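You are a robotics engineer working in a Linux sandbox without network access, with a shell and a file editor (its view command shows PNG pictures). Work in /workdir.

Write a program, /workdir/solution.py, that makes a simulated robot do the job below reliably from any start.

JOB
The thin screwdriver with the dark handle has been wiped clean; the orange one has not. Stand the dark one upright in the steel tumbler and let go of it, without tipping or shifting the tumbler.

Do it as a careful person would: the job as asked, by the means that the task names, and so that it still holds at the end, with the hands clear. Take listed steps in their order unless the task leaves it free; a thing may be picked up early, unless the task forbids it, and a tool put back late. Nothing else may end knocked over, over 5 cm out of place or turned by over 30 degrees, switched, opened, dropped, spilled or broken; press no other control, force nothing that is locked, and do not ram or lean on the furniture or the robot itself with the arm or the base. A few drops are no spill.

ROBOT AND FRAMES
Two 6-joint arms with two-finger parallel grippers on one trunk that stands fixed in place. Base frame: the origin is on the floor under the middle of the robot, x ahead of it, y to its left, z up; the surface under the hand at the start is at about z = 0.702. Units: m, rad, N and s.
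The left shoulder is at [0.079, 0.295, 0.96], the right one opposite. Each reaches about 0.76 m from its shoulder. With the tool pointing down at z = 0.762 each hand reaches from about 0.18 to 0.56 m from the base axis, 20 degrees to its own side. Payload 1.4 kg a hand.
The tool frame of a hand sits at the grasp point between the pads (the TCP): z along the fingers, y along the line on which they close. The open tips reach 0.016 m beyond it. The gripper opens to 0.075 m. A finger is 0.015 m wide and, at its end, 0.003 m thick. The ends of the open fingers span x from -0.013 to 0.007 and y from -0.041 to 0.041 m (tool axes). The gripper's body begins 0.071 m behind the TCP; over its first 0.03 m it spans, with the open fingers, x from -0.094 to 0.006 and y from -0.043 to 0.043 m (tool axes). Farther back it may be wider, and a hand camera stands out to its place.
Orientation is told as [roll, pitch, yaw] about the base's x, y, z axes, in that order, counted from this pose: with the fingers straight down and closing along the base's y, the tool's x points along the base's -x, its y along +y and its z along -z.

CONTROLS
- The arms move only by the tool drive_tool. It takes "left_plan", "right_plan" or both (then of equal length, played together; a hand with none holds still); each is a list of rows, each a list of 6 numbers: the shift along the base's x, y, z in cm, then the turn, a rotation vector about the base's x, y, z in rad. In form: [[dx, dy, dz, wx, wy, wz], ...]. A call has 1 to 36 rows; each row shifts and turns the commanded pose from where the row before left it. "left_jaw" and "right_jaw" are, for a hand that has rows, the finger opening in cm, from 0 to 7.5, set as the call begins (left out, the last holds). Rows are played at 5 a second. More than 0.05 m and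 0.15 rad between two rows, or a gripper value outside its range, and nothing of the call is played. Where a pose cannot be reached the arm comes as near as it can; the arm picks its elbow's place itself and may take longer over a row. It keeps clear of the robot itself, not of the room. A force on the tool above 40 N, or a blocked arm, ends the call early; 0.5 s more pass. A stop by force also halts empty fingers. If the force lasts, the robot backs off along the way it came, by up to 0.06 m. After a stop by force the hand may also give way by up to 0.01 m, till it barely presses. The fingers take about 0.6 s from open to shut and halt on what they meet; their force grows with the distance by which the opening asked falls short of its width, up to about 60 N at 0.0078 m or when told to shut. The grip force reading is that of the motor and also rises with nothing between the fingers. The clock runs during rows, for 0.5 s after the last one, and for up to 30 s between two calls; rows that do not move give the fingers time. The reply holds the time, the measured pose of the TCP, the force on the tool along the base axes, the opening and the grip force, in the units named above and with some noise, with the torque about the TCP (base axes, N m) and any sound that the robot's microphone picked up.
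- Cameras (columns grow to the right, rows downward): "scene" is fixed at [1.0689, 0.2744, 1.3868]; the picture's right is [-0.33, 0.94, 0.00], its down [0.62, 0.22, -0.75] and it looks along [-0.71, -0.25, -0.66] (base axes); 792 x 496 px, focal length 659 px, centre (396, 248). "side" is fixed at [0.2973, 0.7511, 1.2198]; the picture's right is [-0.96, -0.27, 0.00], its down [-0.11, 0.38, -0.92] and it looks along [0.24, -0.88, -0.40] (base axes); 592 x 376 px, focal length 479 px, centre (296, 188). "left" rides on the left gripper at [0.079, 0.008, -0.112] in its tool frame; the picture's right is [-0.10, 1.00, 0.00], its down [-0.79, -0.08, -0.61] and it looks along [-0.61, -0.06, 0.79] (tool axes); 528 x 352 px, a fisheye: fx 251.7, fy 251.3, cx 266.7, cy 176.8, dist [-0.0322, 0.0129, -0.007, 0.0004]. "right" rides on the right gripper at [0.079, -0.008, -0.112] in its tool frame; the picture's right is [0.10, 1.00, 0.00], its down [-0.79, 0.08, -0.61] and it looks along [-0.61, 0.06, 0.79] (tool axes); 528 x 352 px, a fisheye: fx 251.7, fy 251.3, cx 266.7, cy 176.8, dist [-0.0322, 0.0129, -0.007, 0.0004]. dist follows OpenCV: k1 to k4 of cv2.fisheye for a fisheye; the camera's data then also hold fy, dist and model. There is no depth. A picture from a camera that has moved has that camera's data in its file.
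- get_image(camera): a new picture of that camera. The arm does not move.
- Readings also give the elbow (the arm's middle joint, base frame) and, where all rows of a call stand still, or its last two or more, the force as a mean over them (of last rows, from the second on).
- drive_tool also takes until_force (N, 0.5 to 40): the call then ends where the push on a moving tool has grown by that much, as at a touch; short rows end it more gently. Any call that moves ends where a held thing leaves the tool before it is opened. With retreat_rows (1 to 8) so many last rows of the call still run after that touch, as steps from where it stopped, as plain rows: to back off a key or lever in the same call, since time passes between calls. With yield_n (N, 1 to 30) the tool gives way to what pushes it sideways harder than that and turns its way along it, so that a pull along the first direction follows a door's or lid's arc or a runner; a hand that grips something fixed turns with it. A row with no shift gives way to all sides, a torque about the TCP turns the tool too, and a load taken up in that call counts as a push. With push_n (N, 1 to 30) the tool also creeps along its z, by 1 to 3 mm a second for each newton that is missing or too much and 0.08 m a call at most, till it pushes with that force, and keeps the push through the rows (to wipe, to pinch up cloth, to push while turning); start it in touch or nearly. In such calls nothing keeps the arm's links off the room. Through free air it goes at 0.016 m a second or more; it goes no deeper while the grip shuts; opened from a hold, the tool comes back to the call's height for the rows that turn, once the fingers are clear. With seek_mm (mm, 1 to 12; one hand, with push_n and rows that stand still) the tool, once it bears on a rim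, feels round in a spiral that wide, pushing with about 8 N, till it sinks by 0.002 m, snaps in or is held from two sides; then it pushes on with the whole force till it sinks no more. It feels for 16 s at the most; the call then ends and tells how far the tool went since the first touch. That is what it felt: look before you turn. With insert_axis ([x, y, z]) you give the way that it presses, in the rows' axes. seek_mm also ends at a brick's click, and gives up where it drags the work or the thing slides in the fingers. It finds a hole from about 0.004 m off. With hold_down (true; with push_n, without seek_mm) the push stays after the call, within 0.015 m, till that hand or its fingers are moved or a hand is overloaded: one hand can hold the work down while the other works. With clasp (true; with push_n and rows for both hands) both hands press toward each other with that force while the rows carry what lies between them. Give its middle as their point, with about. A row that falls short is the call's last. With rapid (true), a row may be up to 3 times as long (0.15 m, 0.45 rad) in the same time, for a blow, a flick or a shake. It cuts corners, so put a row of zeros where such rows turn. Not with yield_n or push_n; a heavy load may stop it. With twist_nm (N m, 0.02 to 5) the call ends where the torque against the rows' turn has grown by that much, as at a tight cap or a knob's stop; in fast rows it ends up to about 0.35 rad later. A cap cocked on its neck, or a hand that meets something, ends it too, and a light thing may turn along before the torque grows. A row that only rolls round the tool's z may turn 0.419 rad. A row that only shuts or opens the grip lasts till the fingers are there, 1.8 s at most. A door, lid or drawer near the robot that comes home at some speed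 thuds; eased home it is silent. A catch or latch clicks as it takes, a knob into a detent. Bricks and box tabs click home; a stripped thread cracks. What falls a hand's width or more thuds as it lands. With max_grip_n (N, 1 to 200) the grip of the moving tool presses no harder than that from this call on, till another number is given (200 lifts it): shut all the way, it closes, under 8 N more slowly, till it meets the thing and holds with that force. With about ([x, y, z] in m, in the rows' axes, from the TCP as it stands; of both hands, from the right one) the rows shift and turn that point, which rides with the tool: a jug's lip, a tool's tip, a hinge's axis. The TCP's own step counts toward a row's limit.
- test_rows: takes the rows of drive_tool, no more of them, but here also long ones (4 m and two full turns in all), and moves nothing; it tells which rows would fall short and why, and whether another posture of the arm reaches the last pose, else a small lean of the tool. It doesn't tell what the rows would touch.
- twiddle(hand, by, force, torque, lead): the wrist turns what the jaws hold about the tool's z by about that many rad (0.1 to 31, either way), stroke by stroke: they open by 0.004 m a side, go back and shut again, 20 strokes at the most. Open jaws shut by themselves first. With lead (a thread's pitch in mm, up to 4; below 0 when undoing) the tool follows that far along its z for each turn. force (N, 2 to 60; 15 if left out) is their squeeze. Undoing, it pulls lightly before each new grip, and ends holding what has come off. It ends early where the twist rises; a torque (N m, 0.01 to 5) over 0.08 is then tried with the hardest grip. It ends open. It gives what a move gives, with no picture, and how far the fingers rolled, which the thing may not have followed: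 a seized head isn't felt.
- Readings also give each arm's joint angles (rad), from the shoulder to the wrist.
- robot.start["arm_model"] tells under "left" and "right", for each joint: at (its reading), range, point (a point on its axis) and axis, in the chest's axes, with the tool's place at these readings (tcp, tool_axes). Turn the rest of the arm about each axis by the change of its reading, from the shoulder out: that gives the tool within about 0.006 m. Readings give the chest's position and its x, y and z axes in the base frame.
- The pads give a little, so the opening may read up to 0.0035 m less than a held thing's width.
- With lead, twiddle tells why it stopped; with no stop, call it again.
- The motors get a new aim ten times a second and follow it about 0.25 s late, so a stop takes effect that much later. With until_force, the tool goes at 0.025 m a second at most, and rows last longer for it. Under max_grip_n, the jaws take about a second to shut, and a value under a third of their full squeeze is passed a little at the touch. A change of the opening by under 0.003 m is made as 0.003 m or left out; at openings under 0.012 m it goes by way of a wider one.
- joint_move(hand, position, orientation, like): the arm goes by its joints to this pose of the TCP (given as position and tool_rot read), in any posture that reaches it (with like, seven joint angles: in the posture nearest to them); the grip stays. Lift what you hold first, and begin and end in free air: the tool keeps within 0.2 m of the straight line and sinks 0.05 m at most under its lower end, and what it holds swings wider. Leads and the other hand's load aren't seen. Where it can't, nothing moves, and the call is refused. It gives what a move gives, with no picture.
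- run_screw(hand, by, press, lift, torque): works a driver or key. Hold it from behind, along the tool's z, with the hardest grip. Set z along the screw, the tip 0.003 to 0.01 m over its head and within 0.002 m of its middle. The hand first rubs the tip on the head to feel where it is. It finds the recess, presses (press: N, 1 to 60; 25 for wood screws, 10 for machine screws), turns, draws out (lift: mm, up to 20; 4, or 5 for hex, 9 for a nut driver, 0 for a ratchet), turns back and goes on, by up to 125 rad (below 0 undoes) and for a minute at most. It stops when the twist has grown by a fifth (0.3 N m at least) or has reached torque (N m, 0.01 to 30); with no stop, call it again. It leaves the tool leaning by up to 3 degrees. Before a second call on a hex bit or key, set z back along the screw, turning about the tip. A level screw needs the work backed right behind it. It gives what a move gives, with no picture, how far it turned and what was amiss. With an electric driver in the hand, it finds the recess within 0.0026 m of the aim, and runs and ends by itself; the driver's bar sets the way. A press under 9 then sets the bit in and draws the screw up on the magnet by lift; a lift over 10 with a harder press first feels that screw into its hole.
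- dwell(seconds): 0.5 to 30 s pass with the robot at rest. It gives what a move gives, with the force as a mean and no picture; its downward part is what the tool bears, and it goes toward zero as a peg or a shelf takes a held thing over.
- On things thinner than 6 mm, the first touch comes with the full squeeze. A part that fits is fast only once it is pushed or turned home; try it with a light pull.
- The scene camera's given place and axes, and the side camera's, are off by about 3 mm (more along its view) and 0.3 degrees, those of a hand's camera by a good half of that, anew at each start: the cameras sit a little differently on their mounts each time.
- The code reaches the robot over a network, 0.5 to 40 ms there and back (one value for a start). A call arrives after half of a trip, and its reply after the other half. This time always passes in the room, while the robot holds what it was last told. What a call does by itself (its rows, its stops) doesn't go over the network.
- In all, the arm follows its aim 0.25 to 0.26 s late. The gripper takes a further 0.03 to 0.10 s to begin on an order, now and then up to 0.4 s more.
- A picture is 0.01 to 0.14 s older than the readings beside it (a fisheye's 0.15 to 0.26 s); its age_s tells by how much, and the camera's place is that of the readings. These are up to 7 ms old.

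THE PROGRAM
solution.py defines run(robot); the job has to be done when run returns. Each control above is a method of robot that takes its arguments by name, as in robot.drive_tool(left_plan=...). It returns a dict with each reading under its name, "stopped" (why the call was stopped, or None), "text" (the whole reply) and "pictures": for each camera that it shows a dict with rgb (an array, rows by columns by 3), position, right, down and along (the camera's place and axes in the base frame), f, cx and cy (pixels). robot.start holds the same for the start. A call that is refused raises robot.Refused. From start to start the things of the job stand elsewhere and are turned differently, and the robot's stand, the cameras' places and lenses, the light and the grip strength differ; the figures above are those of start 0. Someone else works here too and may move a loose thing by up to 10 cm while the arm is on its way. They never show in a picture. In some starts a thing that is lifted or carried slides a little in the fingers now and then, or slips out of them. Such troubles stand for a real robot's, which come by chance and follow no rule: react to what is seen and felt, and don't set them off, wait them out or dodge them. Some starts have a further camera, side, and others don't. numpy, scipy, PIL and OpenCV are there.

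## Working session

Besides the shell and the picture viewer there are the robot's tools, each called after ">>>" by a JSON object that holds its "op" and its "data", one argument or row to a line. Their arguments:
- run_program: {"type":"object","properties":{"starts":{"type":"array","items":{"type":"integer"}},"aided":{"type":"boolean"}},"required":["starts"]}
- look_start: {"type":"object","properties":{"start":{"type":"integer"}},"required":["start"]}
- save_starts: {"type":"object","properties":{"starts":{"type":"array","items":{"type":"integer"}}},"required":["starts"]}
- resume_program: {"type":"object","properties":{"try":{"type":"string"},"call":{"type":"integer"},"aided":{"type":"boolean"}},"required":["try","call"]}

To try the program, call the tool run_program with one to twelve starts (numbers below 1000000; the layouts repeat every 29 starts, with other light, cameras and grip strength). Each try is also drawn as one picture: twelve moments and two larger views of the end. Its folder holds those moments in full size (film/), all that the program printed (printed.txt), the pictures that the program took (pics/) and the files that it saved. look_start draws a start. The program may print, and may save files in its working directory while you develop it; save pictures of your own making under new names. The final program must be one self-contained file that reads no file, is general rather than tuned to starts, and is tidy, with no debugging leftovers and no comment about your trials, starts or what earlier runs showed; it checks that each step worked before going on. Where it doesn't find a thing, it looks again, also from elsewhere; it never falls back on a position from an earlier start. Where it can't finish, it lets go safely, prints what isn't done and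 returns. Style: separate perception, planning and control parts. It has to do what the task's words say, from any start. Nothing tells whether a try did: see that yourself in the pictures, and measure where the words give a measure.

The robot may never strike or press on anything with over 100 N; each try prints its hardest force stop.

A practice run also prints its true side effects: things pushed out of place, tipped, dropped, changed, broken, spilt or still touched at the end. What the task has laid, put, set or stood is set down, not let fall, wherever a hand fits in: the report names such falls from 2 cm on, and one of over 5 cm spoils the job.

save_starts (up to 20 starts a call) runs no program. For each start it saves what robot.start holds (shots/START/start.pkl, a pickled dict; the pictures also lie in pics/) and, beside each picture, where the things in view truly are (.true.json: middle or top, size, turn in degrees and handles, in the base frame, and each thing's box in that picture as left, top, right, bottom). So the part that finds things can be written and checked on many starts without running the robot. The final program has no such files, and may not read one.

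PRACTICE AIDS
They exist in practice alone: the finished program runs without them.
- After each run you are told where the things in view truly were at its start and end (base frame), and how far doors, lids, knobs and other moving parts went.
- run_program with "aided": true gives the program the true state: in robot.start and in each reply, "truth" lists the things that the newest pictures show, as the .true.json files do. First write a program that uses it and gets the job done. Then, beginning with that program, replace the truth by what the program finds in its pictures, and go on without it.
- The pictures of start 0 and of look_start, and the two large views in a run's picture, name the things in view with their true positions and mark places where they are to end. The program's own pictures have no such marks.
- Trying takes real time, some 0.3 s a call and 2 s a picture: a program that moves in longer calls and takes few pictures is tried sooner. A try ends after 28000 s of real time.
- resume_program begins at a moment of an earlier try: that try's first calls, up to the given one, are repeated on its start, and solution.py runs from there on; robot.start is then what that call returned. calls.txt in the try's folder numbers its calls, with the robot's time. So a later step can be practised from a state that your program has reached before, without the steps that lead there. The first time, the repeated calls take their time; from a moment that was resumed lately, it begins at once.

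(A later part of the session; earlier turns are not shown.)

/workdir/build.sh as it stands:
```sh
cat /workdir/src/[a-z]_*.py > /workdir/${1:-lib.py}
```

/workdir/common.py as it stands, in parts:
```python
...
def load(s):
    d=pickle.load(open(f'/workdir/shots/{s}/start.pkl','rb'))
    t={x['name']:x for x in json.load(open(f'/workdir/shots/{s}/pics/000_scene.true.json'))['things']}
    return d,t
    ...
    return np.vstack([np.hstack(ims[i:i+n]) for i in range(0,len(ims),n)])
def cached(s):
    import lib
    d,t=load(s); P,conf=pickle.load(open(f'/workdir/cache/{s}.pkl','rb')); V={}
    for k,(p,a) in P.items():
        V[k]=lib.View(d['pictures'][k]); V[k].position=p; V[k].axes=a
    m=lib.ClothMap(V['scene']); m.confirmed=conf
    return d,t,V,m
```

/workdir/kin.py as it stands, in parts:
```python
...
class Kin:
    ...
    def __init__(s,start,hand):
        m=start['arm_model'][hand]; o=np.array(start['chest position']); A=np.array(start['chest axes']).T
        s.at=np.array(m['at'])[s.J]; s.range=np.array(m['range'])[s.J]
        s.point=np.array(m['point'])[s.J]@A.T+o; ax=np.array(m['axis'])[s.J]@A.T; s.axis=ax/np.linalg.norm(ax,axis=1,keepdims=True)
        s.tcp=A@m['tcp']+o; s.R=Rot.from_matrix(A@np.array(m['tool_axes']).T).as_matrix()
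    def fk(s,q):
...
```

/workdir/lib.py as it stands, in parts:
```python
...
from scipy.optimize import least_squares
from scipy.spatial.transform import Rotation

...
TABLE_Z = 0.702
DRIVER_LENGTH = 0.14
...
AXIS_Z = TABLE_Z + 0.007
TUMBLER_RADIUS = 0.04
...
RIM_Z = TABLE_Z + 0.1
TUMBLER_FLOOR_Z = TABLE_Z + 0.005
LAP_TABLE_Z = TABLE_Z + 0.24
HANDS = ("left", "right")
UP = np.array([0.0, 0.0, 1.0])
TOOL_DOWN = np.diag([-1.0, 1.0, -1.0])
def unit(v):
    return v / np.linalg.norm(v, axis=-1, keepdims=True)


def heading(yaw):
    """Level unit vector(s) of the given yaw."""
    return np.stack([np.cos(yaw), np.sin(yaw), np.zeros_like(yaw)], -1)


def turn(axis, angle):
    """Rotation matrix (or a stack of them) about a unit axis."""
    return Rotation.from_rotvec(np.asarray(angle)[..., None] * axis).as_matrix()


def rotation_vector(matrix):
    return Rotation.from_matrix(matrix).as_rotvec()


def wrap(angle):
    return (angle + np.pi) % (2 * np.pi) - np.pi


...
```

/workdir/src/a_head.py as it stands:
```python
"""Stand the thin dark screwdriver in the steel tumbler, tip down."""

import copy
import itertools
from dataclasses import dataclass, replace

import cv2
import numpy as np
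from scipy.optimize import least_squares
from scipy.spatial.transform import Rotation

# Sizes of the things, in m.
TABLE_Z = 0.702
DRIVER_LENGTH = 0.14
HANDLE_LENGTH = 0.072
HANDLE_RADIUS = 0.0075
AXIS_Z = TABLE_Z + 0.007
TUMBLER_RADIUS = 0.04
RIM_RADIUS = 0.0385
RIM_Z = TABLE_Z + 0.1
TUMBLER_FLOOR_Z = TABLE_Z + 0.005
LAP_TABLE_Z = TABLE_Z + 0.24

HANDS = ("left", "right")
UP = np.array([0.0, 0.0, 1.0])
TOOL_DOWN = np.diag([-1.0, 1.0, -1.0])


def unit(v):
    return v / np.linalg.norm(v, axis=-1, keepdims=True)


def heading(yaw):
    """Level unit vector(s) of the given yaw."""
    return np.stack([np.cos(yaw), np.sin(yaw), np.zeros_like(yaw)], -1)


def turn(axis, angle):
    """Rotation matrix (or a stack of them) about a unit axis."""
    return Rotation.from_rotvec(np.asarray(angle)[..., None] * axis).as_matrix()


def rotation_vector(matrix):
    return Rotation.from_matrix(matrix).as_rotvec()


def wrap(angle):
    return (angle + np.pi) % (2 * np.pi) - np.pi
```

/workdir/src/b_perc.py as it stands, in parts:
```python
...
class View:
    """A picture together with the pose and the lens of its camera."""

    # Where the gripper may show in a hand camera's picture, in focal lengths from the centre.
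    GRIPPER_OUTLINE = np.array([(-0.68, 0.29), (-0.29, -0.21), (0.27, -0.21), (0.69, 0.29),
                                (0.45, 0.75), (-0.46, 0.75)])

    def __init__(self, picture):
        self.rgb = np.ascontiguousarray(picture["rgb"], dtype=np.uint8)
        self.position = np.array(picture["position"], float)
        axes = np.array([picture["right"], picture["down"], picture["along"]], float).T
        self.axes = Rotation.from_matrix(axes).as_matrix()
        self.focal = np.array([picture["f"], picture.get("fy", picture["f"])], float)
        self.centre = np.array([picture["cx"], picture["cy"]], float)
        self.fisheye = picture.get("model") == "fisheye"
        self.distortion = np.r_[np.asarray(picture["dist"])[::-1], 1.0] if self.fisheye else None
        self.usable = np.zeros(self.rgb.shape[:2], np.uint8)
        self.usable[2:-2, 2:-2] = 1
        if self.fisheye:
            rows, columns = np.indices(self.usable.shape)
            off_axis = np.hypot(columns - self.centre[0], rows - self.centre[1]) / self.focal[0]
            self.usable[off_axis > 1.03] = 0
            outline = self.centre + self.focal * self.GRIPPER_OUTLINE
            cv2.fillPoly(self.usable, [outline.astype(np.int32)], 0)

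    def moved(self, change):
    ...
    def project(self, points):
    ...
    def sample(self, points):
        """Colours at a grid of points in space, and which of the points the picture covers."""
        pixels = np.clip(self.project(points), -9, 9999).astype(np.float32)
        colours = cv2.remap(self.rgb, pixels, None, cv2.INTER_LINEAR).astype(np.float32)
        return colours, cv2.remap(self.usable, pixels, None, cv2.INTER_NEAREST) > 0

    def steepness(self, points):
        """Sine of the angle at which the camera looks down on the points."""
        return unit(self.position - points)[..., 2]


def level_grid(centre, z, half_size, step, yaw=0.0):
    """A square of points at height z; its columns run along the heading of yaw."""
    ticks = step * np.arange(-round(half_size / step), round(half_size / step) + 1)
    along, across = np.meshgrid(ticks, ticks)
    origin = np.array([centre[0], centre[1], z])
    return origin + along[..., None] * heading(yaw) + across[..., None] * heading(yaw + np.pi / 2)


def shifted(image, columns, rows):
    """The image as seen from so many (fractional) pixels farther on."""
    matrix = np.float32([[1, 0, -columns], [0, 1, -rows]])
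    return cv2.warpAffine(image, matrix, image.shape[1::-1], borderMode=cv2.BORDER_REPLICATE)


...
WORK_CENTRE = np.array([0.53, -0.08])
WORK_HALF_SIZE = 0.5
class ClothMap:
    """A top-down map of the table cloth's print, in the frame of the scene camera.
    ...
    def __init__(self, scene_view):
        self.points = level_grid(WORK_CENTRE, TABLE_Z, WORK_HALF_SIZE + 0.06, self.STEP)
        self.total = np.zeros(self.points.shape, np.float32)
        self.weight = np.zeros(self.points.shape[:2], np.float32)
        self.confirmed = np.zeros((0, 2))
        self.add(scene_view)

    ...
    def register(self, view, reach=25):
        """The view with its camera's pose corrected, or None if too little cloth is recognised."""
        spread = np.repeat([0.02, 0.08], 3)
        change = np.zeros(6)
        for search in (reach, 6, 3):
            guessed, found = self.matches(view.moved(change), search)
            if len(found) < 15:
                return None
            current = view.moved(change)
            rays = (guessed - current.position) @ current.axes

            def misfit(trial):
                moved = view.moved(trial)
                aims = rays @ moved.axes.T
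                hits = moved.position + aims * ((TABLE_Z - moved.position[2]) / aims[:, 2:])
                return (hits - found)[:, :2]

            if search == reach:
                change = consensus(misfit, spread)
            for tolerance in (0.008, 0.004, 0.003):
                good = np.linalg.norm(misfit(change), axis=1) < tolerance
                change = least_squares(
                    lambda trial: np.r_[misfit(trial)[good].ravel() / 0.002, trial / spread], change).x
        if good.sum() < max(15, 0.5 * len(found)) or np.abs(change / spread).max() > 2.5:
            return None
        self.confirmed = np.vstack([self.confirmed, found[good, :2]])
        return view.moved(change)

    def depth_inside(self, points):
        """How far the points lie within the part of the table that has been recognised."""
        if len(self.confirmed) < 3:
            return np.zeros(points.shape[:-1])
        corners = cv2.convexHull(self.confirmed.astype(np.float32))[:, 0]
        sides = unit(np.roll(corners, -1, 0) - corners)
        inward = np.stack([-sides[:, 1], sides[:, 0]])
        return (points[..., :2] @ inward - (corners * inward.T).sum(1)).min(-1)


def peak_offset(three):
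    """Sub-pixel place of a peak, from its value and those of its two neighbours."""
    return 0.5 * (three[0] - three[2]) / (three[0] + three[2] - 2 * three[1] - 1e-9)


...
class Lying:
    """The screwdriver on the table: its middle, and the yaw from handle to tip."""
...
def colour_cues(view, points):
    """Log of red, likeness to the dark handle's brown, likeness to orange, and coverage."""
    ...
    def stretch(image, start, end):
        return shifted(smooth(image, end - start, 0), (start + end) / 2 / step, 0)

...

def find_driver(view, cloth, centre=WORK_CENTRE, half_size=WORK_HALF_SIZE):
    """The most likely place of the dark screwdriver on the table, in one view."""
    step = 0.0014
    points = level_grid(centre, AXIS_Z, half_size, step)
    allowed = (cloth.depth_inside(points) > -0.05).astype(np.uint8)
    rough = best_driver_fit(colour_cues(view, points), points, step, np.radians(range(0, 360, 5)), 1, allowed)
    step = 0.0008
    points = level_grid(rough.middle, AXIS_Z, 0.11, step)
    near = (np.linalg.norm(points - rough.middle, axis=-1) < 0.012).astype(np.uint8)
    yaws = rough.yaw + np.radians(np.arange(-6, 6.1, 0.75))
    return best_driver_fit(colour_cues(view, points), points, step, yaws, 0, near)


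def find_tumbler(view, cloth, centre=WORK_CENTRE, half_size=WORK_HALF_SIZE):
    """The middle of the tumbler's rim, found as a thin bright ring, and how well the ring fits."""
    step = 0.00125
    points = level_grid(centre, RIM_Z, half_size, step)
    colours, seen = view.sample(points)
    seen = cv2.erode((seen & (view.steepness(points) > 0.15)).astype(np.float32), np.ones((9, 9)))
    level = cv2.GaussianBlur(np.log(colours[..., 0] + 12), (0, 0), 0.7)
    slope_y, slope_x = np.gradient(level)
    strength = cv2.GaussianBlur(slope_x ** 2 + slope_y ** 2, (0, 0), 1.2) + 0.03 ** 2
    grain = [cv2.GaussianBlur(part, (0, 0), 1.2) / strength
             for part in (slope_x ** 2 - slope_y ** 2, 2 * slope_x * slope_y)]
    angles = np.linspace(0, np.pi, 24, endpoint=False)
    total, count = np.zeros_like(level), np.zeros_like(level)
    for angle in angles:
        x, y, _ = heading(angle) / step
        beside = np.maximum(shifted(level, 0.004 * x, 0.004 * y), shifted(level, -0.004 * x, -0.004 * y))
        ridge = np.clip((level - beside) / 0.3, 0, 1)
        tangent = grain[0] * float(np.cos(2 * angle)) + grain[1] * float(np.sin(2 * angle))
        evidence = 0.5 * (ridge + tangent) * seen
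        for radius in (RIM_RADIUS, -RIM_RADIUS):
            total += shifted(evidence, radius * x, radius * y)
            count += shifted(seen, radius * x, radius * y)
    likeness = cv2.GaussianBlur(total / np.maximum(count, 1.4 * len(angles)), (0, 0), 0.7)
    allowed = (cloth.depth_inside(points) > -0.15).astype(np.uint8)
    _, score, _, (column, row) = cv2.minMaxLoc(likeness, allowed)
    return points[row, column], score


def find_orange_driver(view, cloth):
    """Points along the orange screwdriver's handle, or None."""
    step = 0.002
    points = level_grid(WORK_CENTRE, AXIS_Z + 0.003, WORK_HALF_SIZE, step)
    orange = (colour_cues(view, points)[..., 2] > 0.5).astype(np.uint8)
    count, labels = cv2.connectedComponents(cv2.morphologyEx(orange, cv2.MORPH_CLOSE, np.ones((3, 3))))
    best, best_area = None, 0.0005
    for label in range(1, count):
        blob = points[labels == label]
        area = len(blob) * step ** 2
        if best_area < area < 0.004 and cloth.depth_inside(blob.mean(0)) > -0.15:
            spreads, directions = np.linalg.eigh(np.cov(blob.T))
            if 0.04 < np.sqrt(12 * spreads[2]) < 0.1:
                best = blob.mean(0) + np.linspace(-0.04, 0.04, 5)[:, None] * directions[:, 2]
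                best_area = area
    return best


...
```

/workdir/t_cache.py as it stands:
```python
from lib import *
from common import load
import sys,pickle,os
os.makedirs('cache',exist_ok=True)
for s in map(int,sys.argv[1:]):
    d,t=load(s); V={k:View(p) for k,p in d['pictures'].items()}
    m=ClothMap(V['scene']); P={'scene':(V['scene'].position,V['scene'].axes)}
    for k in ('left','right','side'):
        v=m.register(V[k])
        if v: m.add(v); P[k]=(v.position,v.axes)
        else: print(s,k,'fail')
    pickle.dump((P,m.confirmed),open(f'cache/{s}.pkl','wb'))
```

View /workdir/view/a.png

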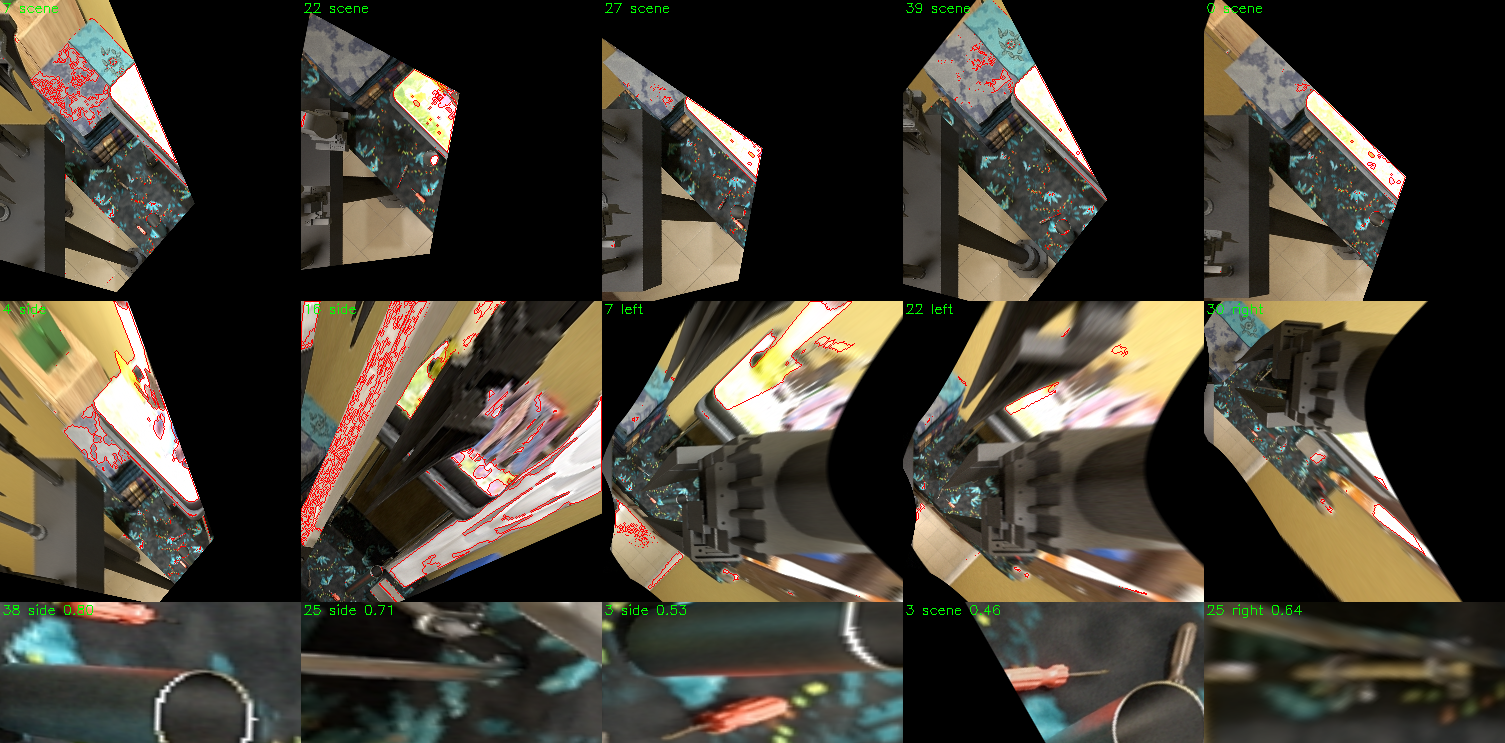

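```bash
cd /workdir
python3 - <<'E'
s=open('src/b_perc.py').read()
# gripper mask from geometry
a=s.index("    # Where the gripper may show"); b=s.index("    def __init__(self, picture)")
s=s[:a]+s[b:]
s=s.replace('''            outline = self.centre + self.focal * self.GRIPPER_OUTLINE
            cv2.fillPoly(self.usable, [outline.astype(np.int32)], 0)
''','''
    def without(self, *solids):
        """The same view, blind where it shows these convex solids (each given by its corners)."""
        view = copy.copy(self)
        view.usable = self.usable.copy()
        for corners in solids:
            if ((corners - self.position) @ self.axes[:, 2]).min() > 0.01:
                outline = cv2.convexHull(np.clip(self.project(corners), -5000, 5000).astype(np.int32))
                cv2.fillConvexPoly(view.usable, outline, 0)
                cv2.polylines(view.usable, [outline], True, 0, 7)
        return view
''')
s=s.replace('''def level_grid(''','''def gripper_solids(opening):
    """The two fingers and the gripper's body, as corners in the tool frame."""
    finger = np.array([(0.007, 0, 0.017), (-0.01, 0, 0.017), (0.007, 0.004, 0.017), (0.008, 0, -0.06),
                       (0.008, 0.024, -0.06), (-0.094, 0, -0.053), (-0.094, 0.024, -0.053)])
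    finger += [0, opening / 2, 0]
    body = np.array(list(itertools.product((0.009, -0.094), (-0.058, 0, 0.058), (-0.056, -0.16))))
    return finger, finger * [1, -1, 1], body


def tumbler_solid(rim):
    ring = rim + (TUMBLER_RADIUS + 0.002) * heading(np.linspace(0, 2 * np.pi, 16))
    return np.vstack([ring, ring - (RIM_Z - TABLE_Z) * UP])


def level_grid(''')
s=s.replace("        self.confirmed = np.zeros((0, 2))\n","        self.flat = np.zeros(self.points.shape[:2], np.uint8)\n        self.depth = np.zeros(self.points.shape[:2], np.float32)\n")
s=s.replace("        self.confirmed = np.vstack([self.confirmed, found[good, :2]])\n","        self.confirm(found[good])\n")
a=s.index("    def depth_inside"); b=s.index("def peak_offset")
s=s[:a]+'''    def cells(self, points):
        index = np.rint((points[..., :2] - self.points[0, 0, :2]) / self.STEP).astype(int)
        return np.moveaxis(np.clip(index, 0, len(self.points) - 1), -1, 0)

    def confirm(self, points):
        """Note that two views agree on level cloth at these points."""
        columns, rows = self.cells(points)
        self.flat[rows, columns] = 1

        def distance(mask):
            return self.STEP * cv2.distanceTransform(mask.astype(np.uint8), cv2.DIST_L2, 5)

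        grown = distance(self.flat == 0) < 0.08
        table = distance(grown) > 0.065
        self.depth = distance(table) - distance(~table)

    def depth_inside(self, points):
        """How far the points lie within the level cloth recognised so far (below 0: outside)."""
        columns, rows = self.cells(points)
        return self.depth[rows, columns]


'''+s[b:]
s=s.replace('''def find_driver(view, cloth, centre=WORK_CENTRE, half_size=WORK_HALF_SIZE):
    """The most likely place of the dark screwdriver on the table, in one view."""''','''def find_driver(view, may_lie_at, centre=WORK_CENTRE, half_size=WORK_HALF_SIZE):
    """The most likely place of the dark screwdriver on the table, in one view."""''')
s=s.replace("allowed = (cloth.depth_inside(points) > -0.05).astype(np.uint8)","allowed = may_lie_at(points).astype(np.uint8)")
s=s.replace("def find_tumbler(view, cloth,","def find_tumbler(view, may_stand_at,").replace("    allowed = (cloth.depth_inside(points) > -0.15).astype(np.uint8)\n    _, score, _, (column, row) = cv2.minMaxLoc(likeness, allowed)","    _, score, _, (column, row) = cv2.minMaxLoc(likeness, may_stand_at(points).astype(np.uint8))")
a=s.index("def find_orange_driver")
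s=s[:a]+'''def find_orange_things(view):
    """Points on whatever orange lies on the table: the other screwdriver, to be kept clear of."""
    step = 0.002
    points = level_grid(WORK_CENTRE, AXIS_Z + 0.003, WORK_HALF_SIZE, step)
    orange = (colour_cues(view, points)[..., 2] > 0.5).astype(np.uint8)
    count, labels = cv2.connectedComponents(cv2.morphologyEx(orange, cv2.MORPH_CLOSE, np.ones((3, 3))))
    found = [np.zeros((0, 3))]
    for label in range(1, count):
        blob = points[labels == label]
        if 0.0004 < len(blob) * step ** 2 < 0.004:
            spreads, directions = np.linalg.eigh(np.cov(blob.T))
            if 0.03 < np.sqrt(12 * spreads[2]) < 0.1:
                found.append(blob.mean(0) + np.linspace(-0.06, 0.06, 7)[:, None] * directions[:, 2])
    return np.vstack(found)


@dataclass
class Edge:
    """The front edge of the lap table's top, and how much of its length was seen."""
    normal: np.ndarray
    offset: float
    length: float

    def ahead(self, points):
        """How far the points lie in front of the edge, on the robot's side."""
        return points @ self.normal - self.offset


def find_lap_table(view):
    """The longest straight border between the lap table's bright top and the dark table before it."""
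    step = 0.004
    points = level_grid(WORK_CENTRE + [0.2, -0.1], LAP_TABLE_Z, 0.6, step)
    colours, seen = view.sample(points)
    seen &= view.steepness(points) > 0.12
    red, green, _ = np.moveaxis(colours, -1, 0)
    top = (seen & (red > 165) & (green > 175) & (green > 0.93 * red)).astype(np.uint8)
    top = cv2.morphologyEx(top, cv2.MORPH_CLOSE, np.ones((3, 3), np.uint8))
    top = cv2.morphologyEx(top, cv2.MORPH_OPEN, np.ones((5, 5), np.uint8)).astype(np.float32)
    dark = (seen & (cv2.blur(red, (5, 5)) < 115)).astype(np.float32)
    border = (top > cv2.erode(top, np.ones((3, 3)))) & (cv2.erode(seen.astype(np.uint8), np.ones((5, 5))) > 0)
    best = None
    for normal in heading(np.radians(np.arange(90, 270, 1.0))):
        x, y, _ = normal / step
        facing = (border & (shifted(top, -0.012 * x, -0.012 * y) > 0.5)
                  & (shifted(top, 0.012 * x, 0.012 * y) < 0.5) & (shifted(dark, 0.07 * x, 0.07 * y) > 0.5))
        offsets = points[facing] @ normal
        offsets = offsets[offsets < -0.42]
        if len(offsets):
            together = np.abs(offsets - offsets[:, None]) < step
            line = together[together.sum(1).argmax()]
            length = step * line.sum() / np.abs(normal).sum()
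            if best is None or length > best.length:
                best = Edge(normal, offsets[line].mean(), length)
    return best


'''
open('src/b_perc.py','w').write(s)
E
cat > src/c_plan.py <<'E'
# ----------------------------------------------------------------------------
# Planning
# ----------------------------------------------------------------------------

class Kinematics:
    """One arm's geometry, and a running estimate of how far it truly is from its readings."""

    JOINTS = [0, 1, 3, 4, 5, 6]
    # The posture in which every joint's axis lies along an axis of the base.
    SQUARE = np.array([0, 0, 1, 1, 1, 0]) * np.pi / 2

    def __init__(self, start, hand):
        model = start["arm_model"][hand]
        origin, chest = np.array(start["chest position"]), np.array(start["chest axes"])
        self.limits = np.array(model["range"])[self.JOINTS]
        self.at = np.array(model["at"])[self.JOINTS]
        self.points = np.array(model["point"])[self.JOINTS] @ chest + origin
        self.axes = unit(np.array(model["axis"])[self.JOINTS] @ chest)
        self.tcp = np.array(model["tcp"]) @ chest + origin
        self.tool = Rotation.from_matrix((np.array(model["tool_axes"]) @ chest).T).as_matrix()
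        self.tcp, self.tool, self.points, self.axes = self.chain(self.SQUARE)
        self.at = self.SQUARE
        # Offsets of the six joints, then the shift from the base frame to the map's frame.
        self.error = np.zeros(9)
        self.covariance = np.diag(np.array([0.015, 0.015, 0.02, 0.04, 0.04, 0.04, 0.008, 0.008, 0.005]) ** 2)

    def chain(self, joints):
        """TCP, tool axes, and each joint's point and axis, for one posture or a stack of them."""
        rotation = np.broadcast_to(np.eye(3), joints.shape[:-1] + (3, 3))
        shift = np.zeros(joints.shape[:-1] + (3,))
        points, axes = [], []
        for i, (point, axis) in enumerate(zip(self.points, self.axes)):
            points.append(rotation @ point + shift)
            axes.append(rotation @ axis)
            rotation = rotation @ turn(axis, joints[..., i] - self.at[i])
            shift = points[-1] - rotation @ point
        return rotation @ self.tcp + shift, rotation @ self.tool, np.stack(points, -2), np.stack(axes, -2)

    def forward(self, joints):
        """As chain, but where the arm truly is at these readings."""
        tcp, tool, points, axes = self.chain(joints + self.error[:6])
        return tcp + self.error[6:], tool, points + self.error[6:], axes

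    def inverse(self, tcp, tool):
        """Readings that truly bring the tool to the pose(s), elbow up; NaN where there are none."""
        base, shoulder, elbow, wrist, side, roll = self.points
        centre = roll + self.axes[5] * ((side - roll) @ self.axes[5])
        goal = tcp - self.error[6:] + tool @ (self.tool.T @ (centre - self.tcp)) - base
        azimuth = np.arctan2(goal[..., 1], goal[..., 0])
        rest = turn(UP, -azimuth) @ tool @ self.tool.T
        pitch = np.arctan2(rest[..., 0, 2], rest[..., 2, 2])
        sway = -np.arcsin(np.clip(rest[..., 1, 2], -1, 1))
        twist = np.arctan2(rest[..., 1, 0], rest[..., 1, 1])

        def planar(vector):
            return vector[2] + 1j * vector[0]

        upper, fore = planar(elbow - shoulder), planar(wrist - elbow)
        span = (goal[..., 2] + 1j * np.hypot(goal[..., 0], goal[..., 1]) - planar(shoulder - base)
                - np.exp(1j * pitch) * planar(centre - wrist))
        cosine = (abs(span) ** 2 - abs(upper) ** 2 - abs(fore) ** 2) / (2 * abs(upper * fore))
        bend = np.arccos(np.clip(cosine, -1, 1)) - np.angle(fore / upper)
        lift = np.angle(span / (upper + np.exp(1j * bend) * fore))
        turns = np.stack([azimuth, lift, bend, wrap(pitch - lift - bend), sway, twist], -1)
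        joints = self.SQUARE + turns * np.sign(self.axes.sum(1)) - self.error[:6]
        possible = (np.abs(cosine) < 0.998) & (self.slack(joints).min(-1) > 0.02)
        return np.where(possible[..., None], joints, np.nan)

    def slack(self, joints):
        return np.minimum(joints - self.limits[:, 0], self.limits[:, 1] - joints)

    def strain(self, joints):
        """A cost for postures near a joint's limit or near full stretch."""
        near_limit = (np.maximum(0.25 - self.slack(joints), 0) / 0.2) ** 2
        return near_limit.sum(-1) + (np.maximum(0.9 - joints[..., 2], 0) / 0.45) ** 2

    def learn(self, joints, true_tcp, true_tool):
        """Take in a measured pose of the tool (an iterated Kalman update)."""
        prior = self.error
        covariance = self.covariance + np.diag(np.repeat([0.008, 0.0015], [6, 3]) ** 2)
        noise = np.diag(np.repeat([0.0006, 0.002], 3) ** 2)
        for _ in range(3):
            tcp, tool, points, axes = self.forward(joints)
            slope = np.block([[np.cross(axes, tcp - points).T, np.eye(3)], [axes.T, np.zeros((3, 3))]])
            miss = np.r_[true_tcp - tcp, rotation_vector(true_tool @ tool.T)]
            gain = covariance @ slope.T @ np.linalg.inv(slope @ covariance @ slope.T + noise)
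            self.error = prior + gain @ (miss + slope @ (self.error - prior))
        self.covariance = covariance - gain @ slope @ covariance


@dataclass
class Held:
    """The screwdriver in the tool frame: the end of its handle and its direction to the tip."""
    butt: np.ndarray
    direction: np.ndarray

    def point(self, from_butt):
        return self.butt + np.multiply.outer(from_butt, self.direction)


def hand_spheres(opening, held=None):
    """Spheres (x, y, z, radius in the tool frame) round the hand and what it holds."""
    half = opening / 2
    finger = np.array([(-0.001, half + 0.002, 0.011, 0.006), (-0.006, half + 0.004, -0.008, 0.012),
                       (-0.012, half + 0.008, -0.032, 0.018), (-0.008, half + 0.01, -0.056, 0.016),
                       (-0.045, half + 0.01, -0.056, 0.017), (-0.085, half + 0.01, -0.062, 0.012),
                       (-0.016, 0.024, -0.08, 0.025), (-0.072, 0.024, -0.085, 0.026)])
    motor = [(-0.044, 0, z, 0.033) for z in (-0.11, -0.14, -0.17, -0.2)]
    camera = [(0.02, 0, -0.122, 0.012), (0.05, 0, -0.122, 0.012), (0.085, 0, -0.122, 0.022)]
    spheres = [finger, finger * [1, -1, 1, 1], motor, camera]
    if held is not None:
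        spheres.append(np.c_[held.point(np.linspace(0.005, DRIVER_LENGTH, 7)), [0.008] * 4 + [0.004] * 3])
    return np.vstack(spheres)


def arm_spheres(kinematics, joints, hand):
    """Centres and radii of spheres round the arm, then round the hand, for a stack of postures."""
    tcp, tool, points, axes = kinematics.forward(joints)
    shoulder, elbow, wrist, side = (points[:, i] for i in (1, 2, 3, 4))
    outward = axes[:, 4] * np.sign(kinematics.axes[4, 0])
    links = [shoulder + part * (elbow - shoulder) for part in (0.5, 0.75, 1)]
    links += [elbow + part * (wrist - elbow) for part in (0.2, 0.4, 0.6, 0.8, 1)] + [side + 0.022 * outward]
    centres = np.concatenate([np.stack(links, 1), tcp[:, None] + hand[:, :3] @ tool.transpose(0, 2, 1)], 1)
    return centres, np.r_[[0.05] * 7, 0.042, 0.04, hand[:, 3]]


def corner_distance(*gaps):
    """Signed distance to a box-like solid, from the gaps along directions square to one another."""
    gaps = np.stack(np.broadcast_arrays(*gaps))
    return np.linalg.norm(np.maximum(gaps, 0), axis=0) + np.minimum(gaps.max(0), 0)


@dataclass
class Space:
    """What one arm has to keep clear of."""
    kinematics: Kinematics
    cloth: ClothMap
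    rim: np.ndarray
    orange: np.ndarray
    lap_table: Edge
    other_arm: tuple

    def gaps(self, centres):
        """Distance from each centre to the nearest obstacle other than the table, less a margin."""
        x, y, z = np.moveaxis(centres, -1, 0)
        gaps = [corner_distance(x - 0.16, np.abs(y) - 0.43, np.abs(z - 0.838) - 0.03) - 0.012]
        if self.rim is not None:
            aside = np.hypot(x - self.rim[0], y - self.rim[1])
            gaps.append(corner_distance(aside - TUMBLER_RADIUS, z - RIM_Z) - 0.008)
        if self.lap_table is not None:
            ahead = self.lap_table.ahead(centres)
            gaps.append(corner_distance(ahead - 0.025, np.abs(z - LAP_TABLE_Z + 0.018) - 0.02) - 0.008)
            gaps.append(corner_distance(ahead + 0.06, z - LAP_TABLE_Z - 0.04))
        for point in self.orange:
            gaps.append(np.linalg.norm(centres - point, axis=-1) - 0.014)
        if self.other_arm is not None:
            gaps.append((cdist(centres.reshape(-1, 3), self.other_arm[0]) - self.other_arm[1])
                        .min(1).reshape(z.shape) - 0.02)
        return np.min(gaps, 0)

    def clearance(self, joints, hand, at_table=False):
        """For each posture, the room left round the arm, and a cost for reaching low over unknown ground."""
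        centres, radii = arm_spheres(self.kinematics, joints, hand)
        height = centres[..., 2] - radii - TABLE_Z
        room = (self.gaps(centres) - radii).min(1)
        room = np.minimum(room, height.min(1) + (0.03 if at_table else 0.0))
        unknown = np.clip(radii - self.cloth.depth_inside(centres), 0, 0.05) * (height < 0.12)
        return room, unknown.max(1) / 0.05

    def cost(self, joints, hand, at_table=False):
        """How awkward or tight each posture is; infinite where it cannot be taken."""
        cost = np.full(len(joints), np.inf)
        valid = np.isfinite(joints).all(1)
        if valid.any():
            room, unknown = self.clearance(joints[valid], hand, at_table)
            tight = 3 * (np.maximum(0.025 - room, 0) / 0.025) ** 2
            cost[valid] = np.where(room < 0, np.inf, self.kinematics.strain(joints[valid]) + tight + 0.5 * unknown)
        return cost


JOINT_WEIGHTS = np.array([1.0, 1.0, 0.8, 0.5, 0.4, 0.25])


def joint_distance(a, b):
    return np.linalg.norm((a - b) * JOINT_WEIGHTS, axis=-1)


def plan_path(space, start, goal, opening, held=None):
    """Postures to pass through from start to goal, as short and as clear as can be found; or None."""
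    hand = hand_spheres(opening, held)
    parts = np.linspace(0, 1, 14)[:, None]
    ends, _ = space.clearance(np.array([start, goal]), hand)
    least = min(0.0, ends.min() - 0.002)
    wanted = np.clip(ends, 0.0, 0.03)
    random = np.random.default_rng(0)
    limits = space.kinematics.limits

    def rate(routes):
        legs = routes[:, :-1, None] + parts * np.diff(routes, axis=1)[:, :, None]
        joints = legs.reshape(-1, 6)
        room = space.clearance(joints, hand)[0].reshape(len(routes), -1)
        ample = np.minimum(0.03, np.minimum(wanted[0] + 0.15 * joint_distance(joints, start),
                                            wanted[1] + 0.15 * joint_distance(joints, goal)))
        cost = 60 * np.maximum(ample.reshape(room.shape) - room, 0).max(1)
        if held is not None:
            tcp, tool, _, _ = space.kinematics.forward(joints)
            over_table = space.cloth.depth_inside(tcp + tool @ held.point(0.05)).reshape(room.shape)
            cost += 10 * np.maximum(0.04 - over_table, 0).mean(1)
        cost += joint_distance(routes[:, 1:], routes[:, :-1]).sum(1)
        return np.where(room.min(1) < least, 100 - 100 * room.min(1), cost)

    best = start + np.linspace(0, 1, 4)[:, None] * (goal - start)
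    best_cost = rate(best[None])[0]
    for spread in (0.15, 0.4, 0.25, 0.6, 0.2, 0.1, 0.05):
        if best_cost < joint_distance(start, goal) + 0.15:
            break
        routes = np.repeat(best[None], 120, 0)
        routes[:, 1:3] += spread * (0.8 * random.normal(size=(120, 1, 6)) + 0.4 * random.normal(size=(120, 2, 6)))
        routes[:, 1:3] = np.clip(routes[:, 1:3], np.maximum(limits[:, 0] + 0.1, [-9, -9, 0.5, -9, -9, -9]),
                                 limits[:, 1] - 0.1)
        costs = rate(routes)
        if costs.min() < best_cost:
            best, best_cost = routes[costs.argmin()], costs.min()
    return best if best_cost < 100 else None


def pitched_tool(azimuth, pitch):
    """Tool axes with the fingers raised from straight down by pitch, toward the azimuth."""
    return turn(UP, azimuth) @ turn(np.array([0.0, -1.0, 0.0]), pitch) @ TOOL_DOWN


def combinations(*ranges):
    return [values.ravel() for values in np.meshgrid(*ranges, indexing="ij")]


CAMERA_IN_TOOL = np.array([0.079, 0.0, -0.112])


def aim_camera(tool, target, distance, slant):
    """The TCP from which the camera sees the target at this distance, slant off the tool's z."""
    sight = np.stack([-np.sin(slant), np.zeros_like(slant), np.cos(slant)], -1)
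    return target - (tool @ (CAMERA_IN_TOOL + np.asarray(distance)[..., None] * sight)[..., None])[..., 0]


def azimuth_from(kinematics, point):
    offset = point - kinematics.points[0]
    return np.arctan2(offset[1], offset[0])


def plan_survey(space, start, target):
    """A posture above all things on the table from which the camera looks down at the target."""
    swing, pitch, distance = combinations(np.radians(np.arange(-60, 61, 20)), np.radians(np.arange(-10, 51, 10)),
                                          np.arange(0.3, 0.56, 0.04))
    tool = pitched_tool(azimuth_from(space.kinematics, target) + swing, pitch)
    tcp = aim_camera(tool, target, distance, np.radians(16) + 0 * pitch)
    joints = space.kinematics.inverse(tcp, tool)
    lowest = LAP_TABLE_Z + 0.04 if space.lap_table is None else RIM_Z + 0.07
    cost = space.cost(joints, hand_spheres(OPEN)) + np.where(tcp[:, 2] < lowest, np.inf, 0)
    cost += 4 * distance + np.abs(pitch) + 0.3 * np.abs(swing) + 0.3 * np.nan_to_num(joint_distance(joints, start))
    return joints[cost.argmin()], cost.min()


OPEN = 0.075
GRASP_OPENING = 0.04
PINCH_FROM_BUTT = 0.02
TIP_CLEARANCE = 0.0015


@dataclass
class Grip:
    """A pose of the tool on the lying screwdriver, in a frame at its middle with x toward its tip."""
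    tcp: np.ndarray
    tool: np.ndarray
    cost: float

    @classmethod
    def of(cls, lean, roll, tip_on_camera_side, from_butt):
        """The fingers lean toward the tip by lean and are rolled about the handle by roll."""
        tool = turn(heading(0.0), roll) @ pitched_tool(0.0, lean)
        if tip_on_camera_side:
            tool = tool @ turn(UP, np.pi)
        corners = np.array(list(itertools.product((-0.005, 0.005), (-0.011, 0.011), (0.016,))))
        depth = (AXIS_Z - TABLE_Z - TIP_CLEARANCE + (corners @ tool[2]).min()) / tool[2, 2]
        tcp = (from_butt - DRIVER_LENGTH / 2) * heading(0.0) - depth * tool[:, 2]
        return cls(tcp, tool, (roll / np.radians(12)) ** 2)

    def pose(self, middle, yaw):
        spin = turn(UP, yaw)
        return middle + spin @ self.tcp, spin @ self.tool

    def held(self):
        return Held(self.tool.T @ (-DRIVER_LENGTH / 2 * heading(0.0) - self.tcp), self.tool[0].copy())


# With these grips the screwdriver can be stood up: its tip ends down and the camera clear of the table.
STANDING_GRIPS = [Grip.of(np.radians(lean), np.radians(roll), True, PINCH_FROM_BUTT)
                  for lean in (10, 15, 20, 25, 30) for roll in (0, -10, 10)]
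# These only serve to lay it down again in a better direction.
TURNING_GRIPS = [Grip.of(np.radians(lean), np.radians(roll), side, 0.03)
                 for side, leans in ((True, range(-40, 31, 10)), (False, range(-30, 41, 10)))
                 for lean in leans for roll in (0, -10, 10, -20, 20)]


def grip_cost(space, grip, middle, yaw):
    """The cost of taking this grip on screwdrivers lying at a stack of places."""
    tcp, tool = grip.pose(middle, yaw)
    hand = hand_spheres(GRASP_OPENING)
    low = space.cost(space.kinematics.inverse(tcp, tool), hand, at_table=True)
    high = space.cost(space.kinematics.inverse(tcp + LIFT * UP, tool), hand)
    return grip.cost + np.maximum(low, high)


LIFT = 0.04


def plan_close_look(space, grip, lying):
    """A posture with the tool turned as for the grip, from which the whole screwdriver is seen."""
    tcp, tool = grip.pose(lying.middle, lying.yaw)
    distance, slant = combinations(np.arange(0.2, 0.31, 0.02), np.radians(np.arange(8, 37, 4)))
    places = aim_camera(tool, lying.middle, distance, slant)
    joints = space.kinematics.inverse(places, np.broadcast_to(tool, (len(places), 3, 3)))
    cost = space.cost(joints, hand_spheres(OPEN)) + 10 * np.linalg.norm(places - tcp, axis=1)
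    cost += ((slant - np.radians(18)) / np.radians(10)) ** 2 + np.where(places[:, 2] < tcp[2] + LIFT, np.inf, 0)
    if np.isfinite(cost.min()):
        return joints[cost.argmin()]
    return space.kinematics.inverse(tcp + LIFT * UP, tool)


@dataclass
class Placement:
    """The tool's pose with the tip on the tumbler's floor, and how far to rise to clear the rim."""
    tcp: np.ndarray
    tool: np.ndarray
    cost: float
    RISE = RIM_Z - TUMBLER_FLOOR_Z + 0.025


def plan_placement(space, held):
    """Stand the tip in the middle of the tumbler, the handle leaning a little toward the hand."""
    swing, tilt = combinations(np.radians(np.arange(-50, 51, 10)), np.radians(np.arange(0, 17, 2)))
    lean = np.arctan2(held.direction[2], held.direction[0])
    tool = pitched_tool(azimuth_from(space.kinematics, space.rim) + swing, np.pi / 2 - lean + tilt)
    tcp = np.r_[space.rim[:2], TUMBLER_FLOOR_Z] - tool @ held.point(DRIVER_LENGTH)
    hand = hand_spheres(RELEASE_OPENING)
    away_from_rim = hand[hand[:, 2] < -0.04]
    low = space.cost(space.kinematics.inverse(tcp, tool), away_from_rim)
    high = space.cost(space.kinematics.inverse(tcp + Placement.RISE * UP, tool), hand)
    cost = np.maximum(low, high) + ((tilt - np.radians(8)) / np.radians(6)) ** 2 + swing ** 2
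    cost += ((lean - np.radians(25)) / np.radians(15)) ** 2
    best = cost.argmin()
    return Placement(tcp[best], tool[best], cost[best])


RELEASE_OPENING = 0.04


def plan_tumbler_look(space, held, placement):
    """A posture close to the one above the tumbler, from which the camera sees the rim and the cloth."""
    azimuth = np.arctan2(placement.tool[1, 2], placement.tool[0, 2])
    swing, pitch, distance, slant = combinations(np.radians([0, -15, 15, -30, 30]), np.radians(np.arange(25, 61, 5)),
                                                 np.arange(0.2, 0.41, 0.025), np.radians([14, 18, 22]))
    tool = pitched_tool(azimuth + swing, pitch)
    tcp = aim_camera(tool, space.rim, distance, slant)
    joints = space.kinematics.inverse(tcp, tool)
    cost = space.cost(joints, hand_spheres(0.02, held)) + 8 * distance + 2 * np.abs(swing)
    cost += ((pitch - np.radians(42)) / np.radians(15)) ** 2 + ((pitch + slant - np.radians(55)) / np.radians(15)) ** 2
    return joints[cost.argmin()] if np.isfinite(cost.min()) else None


@dataclass
class Pick:
    """Which hand takes the screwdriver and how; with a spot, it is only laid down there."""
    hand: str
    grip: Grip
    cost: float
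    spot: Lying = None


def free_spots(space):
    """Places and directions in which the screwdriver may be laid, well inside the table and clear."""
    grid = level_grid(WORK_CENTRE, AXIS_Z, 0.4, 0.04).reshape(-1, 3)
    grid = grid[space.cloth.depth_inside(grid) > 0.03]
    index, yaw = combinations(np.arange(len(grid)), np.radians(np.arange(0, 360, 15)))
    along = grid[index, None] + np.linspace(-0.07, 0.07, 5)[:, None] * heading(yaw)[:, None]
    room = np.minimum(replace(space, other_arm=None).gaps(along), space.cloth.depth_inside(along)).min(1)
    if space.lap_table is not None:
        room = np.minimum(room, space.lap_table.ahead(along).min(1) - 0.05)
    free = room > 0.015
    return grid[index][free], yaw[free], 2 * (np.maximum(0.06 - room[free], 0) / 0.045) ** 2


def plan_pick(spaces, lying, turning_cost=3.0):
    """The best way to go on: a grip that lets it be stood up, or else one to lay it better first."""
    here = lying.middle[None], np.array([lying.yaw])
    standing = [(hand, grip, plan_placement(space, grip.held()).cost)
                for hand, space in spaces.items() for grip in STANDING_GRIPS]
    standing = [option for option in standing if np.isfinite(option[2])]
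    picks = [Pick(hand, grip, cost + grip_cost(spaces[hand], grip, *here)[0]) for hand, grip, cost in standing]
    if not picks:
        return None
    best = min(picks, key=lambda pick: pick.cost)
    if best.cost > turning_cost + min(cost for _, _, cost in standing):
        middles, yaws, afterwards = free_spots(spaces[best.hand])
        afterwards += np.min([cost + grip_cost(spaces[hand], grip, middles, yaws)
                              for hand, grip, cost in standing if grip.cost == 0], 0)
        afterwards += 3 * np.linalg.norm(middles - lying.middle, axis=1) + 0.2 * np.abs(wrap(yaws - lying.yaw))
        first = [Pick(hand, grip, grip_cost(space, grip, *here)[0] + 2 * (1 + grip.tool[2, 2]))
                 for hand, space in spaces.items() for grip in TURNING_GRIPS]
        for pick in sorted(first, key=lambda pick: pick.cost)[:14]:
            costs = pick.cost + turning_cost + afterwards + grip_cost(spaces[pick.hand], pick.grip, middles, yaws)
            if len(costs) and costs.min() < best.cost:
                best = replace(pick, cost=costs.min(), spot=Lying(middles[costs.argmin()], yaws[costs.argmin()]))
    return best if np.isfinite(best.cost) else None


E
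sed -i 's/^from scipy.spatial.transform/from scipy.spatial.distance import cdist\nfrom scipy.spatial.transform/' src/a_head.py
python3 - <<'E'
s=open('/workdir/src/a_head.py').read()
s=s.replace('''    return Rotation.from_rotvec(np.asarray(angle)[..., None] * axis).as_matrix()
''','''    cross = np.cross(np.eye(3), axis)
    angle = np.asarray(angle)[..., None, None]
    return np.eye(3) + np.sin(angle) * cross + (1 - np.cos(angle)) * (cross @ cross)
''')
open('/workdir/src/a_head.py','w').write(s)
s=open('/workdir/common.py').read()
s=s[:s.index('def cached')]+'''def hand_view(pic,r,h):
    import lib
    v=lib.View(pic)
    if h in ('left','right'):
        R=lib.Rotation.from_euler('xyz',r[h+'_tool_rot']).as_matrix()@lib.TOOL_DOWN
        v=v.without(*[np.array(r[h+'_position'])+c@R.T for c in lib.gripper_solids(r[h+'_grip_width'])])
    return v
def cached(s):
    import lib
    d,t=load(s); P,depth=pickle.load(open(f'/workdir/cache/{s}.pkl','rb')); V={}
    for k,(p,a) in P.items():
        V[k]=hand_view(d['pictures'][k],d,k); V[k].position=p; V[k].axes=a
    m=lib.ClothMap(V['scene']); m.depth=depth
    return d,t,V,m
'''
open('/workdir/common.py','w').write(s)
E
sed -i "s/V={k:View(p) for/V={k:hand_view(p,d,k) for/; s/import load/import load,hand_view/; s/m.confirmed/m.depth/" t_cache.py
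sh build.sh; export OMP_NUM_THREADS=1 OPENBLAS_NUM_THREADS=1; (python3 t_cache.py $(seq 0 19) &  python3 t_cache.py $(seq 20 39); wait)
python3 - <<'E'
from lib import *
from common import *
print(np.abs(turn(UP,0.3)-Rotation.from_rotvec([0,0,0.3]).as_matrix()).max())
d,t=load(0)
for h in HANDS:
    K=Kinematics(d,h); K.error[:]=np.random.randn(9)*0.02
    q=np.random.uniform([-1,-.5,.5,-1.4,.2,-2],[1,1.2,2.5,1.4,3,2],(1000,6)); p,R,_,_=K.forward(q); e=np.abs(K.inverse(p,R)-q).max(1); print(h,np.isnan(e).mean(),np.nanpercentile(e,[50,99]))
for s in range(40):
    d,t,V,m=cached(s); o=''
    for k,v in V.items():
        l=find_lap_table(v); o+=' |%s %s'%(k[:2],'-' if l is None else '%.0f %.3f %.2f'%(np.degrees(np.arctan2(l.normal[1],l.normal[0])),-l.offset,l.length))
    print(s,o,'depth %.3f %.3f'%(m.depth_inside(np.array(t['thin screwdriver']['centre'])),m.depth_inside(np.array(t['steel tumbler']['centre']))))
E
```

```text
1.1102230246251565e-16
left 0.023 [0.00031947 0.00138658]
right 0.031 [0.00037779 0.00159323]
0  |sc 135 0.631 0.49 |le 179 0.623 0.03 |ri 116 0.543 0.07 |si -138 0.757 0.25 depth 0.023 0.050
1  |sc 135 0.626 0.27 |le 135 0.626 0.12 |ri 135 0.625 0.17 |si 135 0.628 0.35 depth 0.076 -0.020
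2  |sc 135 0.630 0.48 |le 160 0.669 0.07 |ri 101 0.640 0.06 |si 168 0.485 0.03 depth 0.080 0.044
3  |sc 135 0.682 0.35 |le -140 0.441 0.10 |ri 155 0.713 0.08 |si 136 0.688 0.20 depth 0.064 -0.015
4  |sc 135 0.610 0.37 |le -152 0.424 0.06 |ri 95 0.561 0.06 |si 134 0.600 0.29 depth 0.214 -0.015
5  |sc 135 0.583 0.32 |le 156 0.603 0.05 |ri 155 0.951 0.04 |si -179 0.567 0.03 depth 0.171 0.219
6  |sc 135 0.580 0.43 |le 135 0.580 0.31 |ri 95 0.424 0.07 |si 136 0.582 0.29 depth 0.179 -0.004
7  |sc 135 0.684 0.29 |le 101 0.443 0.07 |ri 90 0.531 0.08 |si 135 0.681 0.37 depth 0.221 0.160
8  |sc 135 0.574 0.49 |le -159 0.438 0.07 |ri 102 0.477 0.06 |si 117 0.450 0.27 depth 0.049 0.072
9  |sc 135 0.632 0.44 |le 100 0.434 0.10 |ri 91 0.594 0.07 |si 174 0.545 0.07 depth 0.244 0.003
10  |sc 135 0.687 0.42 |le 136 0.702 0.27 |ri 97 0.476 0.10 |si -134 0.692 0.39 depth 0.138 0.163
11  |sc 135 0.584 0.44 |le 136 0.590 0.08 |ri 177 0.849 0.06 |si 135 0.584 0.45 depth 0.168 0.092
12  |sc 135 0.628 0.34 |le -154 0.424 0.08 |ri 91 0.533 0.06 |si 112 0.435 0.11 depth 0.172 0.175
13  |sc 135 0.682 0.29 |le 108 0.425 0.08 |ri 175 0.850 0.08 |si 135 0.684 0.22 depth 0.172 0.008
14  |sc 135 0.583 0.46 |le 135 0.579 0.14 |ri 95 0.431 0.07 |si 135 0.580 0.27 depth 0.112 0.107
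15  |sc 135 0.637 0.39 |le 100 0.432 0.07 |ri 157 0.793 0.03 |si 136 0.646 0.37 depth 0.223 0.186
16  |sc 135 0.626 0.44 |le 115 0.433 0.07 |ri 114 0.466 0.28 |si -126 0.523 0.37 depth 0.036 0.028
17  |sc 135 0.625 0.51 |le 127 0.571 0.07 |ri -179 0.640 0.04 |si 137 0.635 0.07 depth 0.246 0.190
18  |sc 135 0.637 0.30 |le 131 0.606 0.09 |ri 133 0.613 0.08 |si 135 0.632 0.31 depth 0.083 0.205
19  |sc 135 0.673 0.32 |le -163 0.602 0.13 |ri 162 0.762 0.08 |si 134 0.662 0.23 depth 0.115 -0.039
20  |sc 135 0.631 0.46 |le 135 0.627 0.10 |ri 94 0.517 0.09 |si 135 0.626 0.46 depth 0.195 0.174
21  |sc 135 0.580 0.45 |le 166 0.700 0.06 |ri -99 0.427 0.04 |si 135 0.587 0.14 depth 0.179 0.058
22  |sc 136 0.632 0.28 |le 98 0.430 0.06 |ri 93 0.426 0.04 |si 134 0.616 0.10 depth 0.078 0.129
23  |sc 135 0.631 0.48 |le -93 0.431 0.08 |ri 99 0.459 0.07 |si 135 0.632 0.37 depth 0.199 0.155
24  |sc 135 0.678 0.31 |le -153 0.434 0.07 |ri 91 0.566 0.07 |si 135 0.676 0.23 depth 0.080 0.176
25  |sc 135 0.587 0.49 |le -94 0.434 0.08 |ri 140 0.602 0.07 |si -155 0.910 0.36 depth 0.101 0.145
26  |sc 135 0.629 0.45 |le -95 0.436 0.07 |ri 113 0.434 0.24 |si 155 0.450 0.03 depth 0.106 0.065
27  |sc 135 0.580 0.37 |le -178 0.739 0.13 |ri 145 0.595 0.07 |si -130 0.582 0.25 depth 0.116 0.150
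28  |sc 136 0.589 0.26 |le 97 0.434 0.06 |ri 116 0.466 0.29 |si 136 0.590 0.23 depth 0.134 0.042
29  |sc 131 0.590 0.15 |le 134 0.632 0.37 |ri 136 0.640 0.09 |si 135 0.631 0.10 depth -0.002 0.051
30  |sc 135 0.631 0.40 |le 131 0.600 0.07 |ri 135 0.631 0.21 |si 135 0.631 0.51 depth 0.016 0.066
31  |sc 135 0.629 0.36 |le -151 0.443 0.11 |ri 96 0.486 0.15 |si 135 0.628 0.45 depth 0.096 0.151
32  |sc 137 0.688 0.16 |le -148 0.435 0.11 |ri 110 0.817 0.09 |si 134 0.669 0.24 depth -0.008 0.031
33  |sc 136 0.637 0.16 |le 104 0.435 0.05 |ri 136 0.636 0.26 |si 135 0.628 0.25 depth 0.074 0.139
34  |sc 136 0.586 0.25 |le 105 0.424 0.08 |ri 115 0.424 0.11 |si 135 0.579 0.50 depth 0.160 -0.002
35  |sc 135 0.581 0.49 |le -166 0.645 0.13 |ri 118 0.854 0.04 |si -128 0.604 0.37 depth 0.200 0.160
36  |sc 135 0.692 0.41 |le 136 0.716 0.13 |ri -179 0.664 0.04 |si 136 0.721 0.31 depth 0.231 0.029
37  |sc 135 0.581 0.44 |le 136 0.591 0.07 |ri 107 0.551 0.05 |si 136 0.588 0.18 depth 0.049 0.006
38  |sc 135 0.628 0.33 |le 99 0.442 0.08 |ri 93 0.605 0.05 |si 135 0.628 0.33 depth 0.156 0.137
39  |sc 135 0.690 0.38 |le -148 0.429 0.15 |ri 97 0.463 0.08 |si 136 0.709 0.36 depth 0.138 0.070
```

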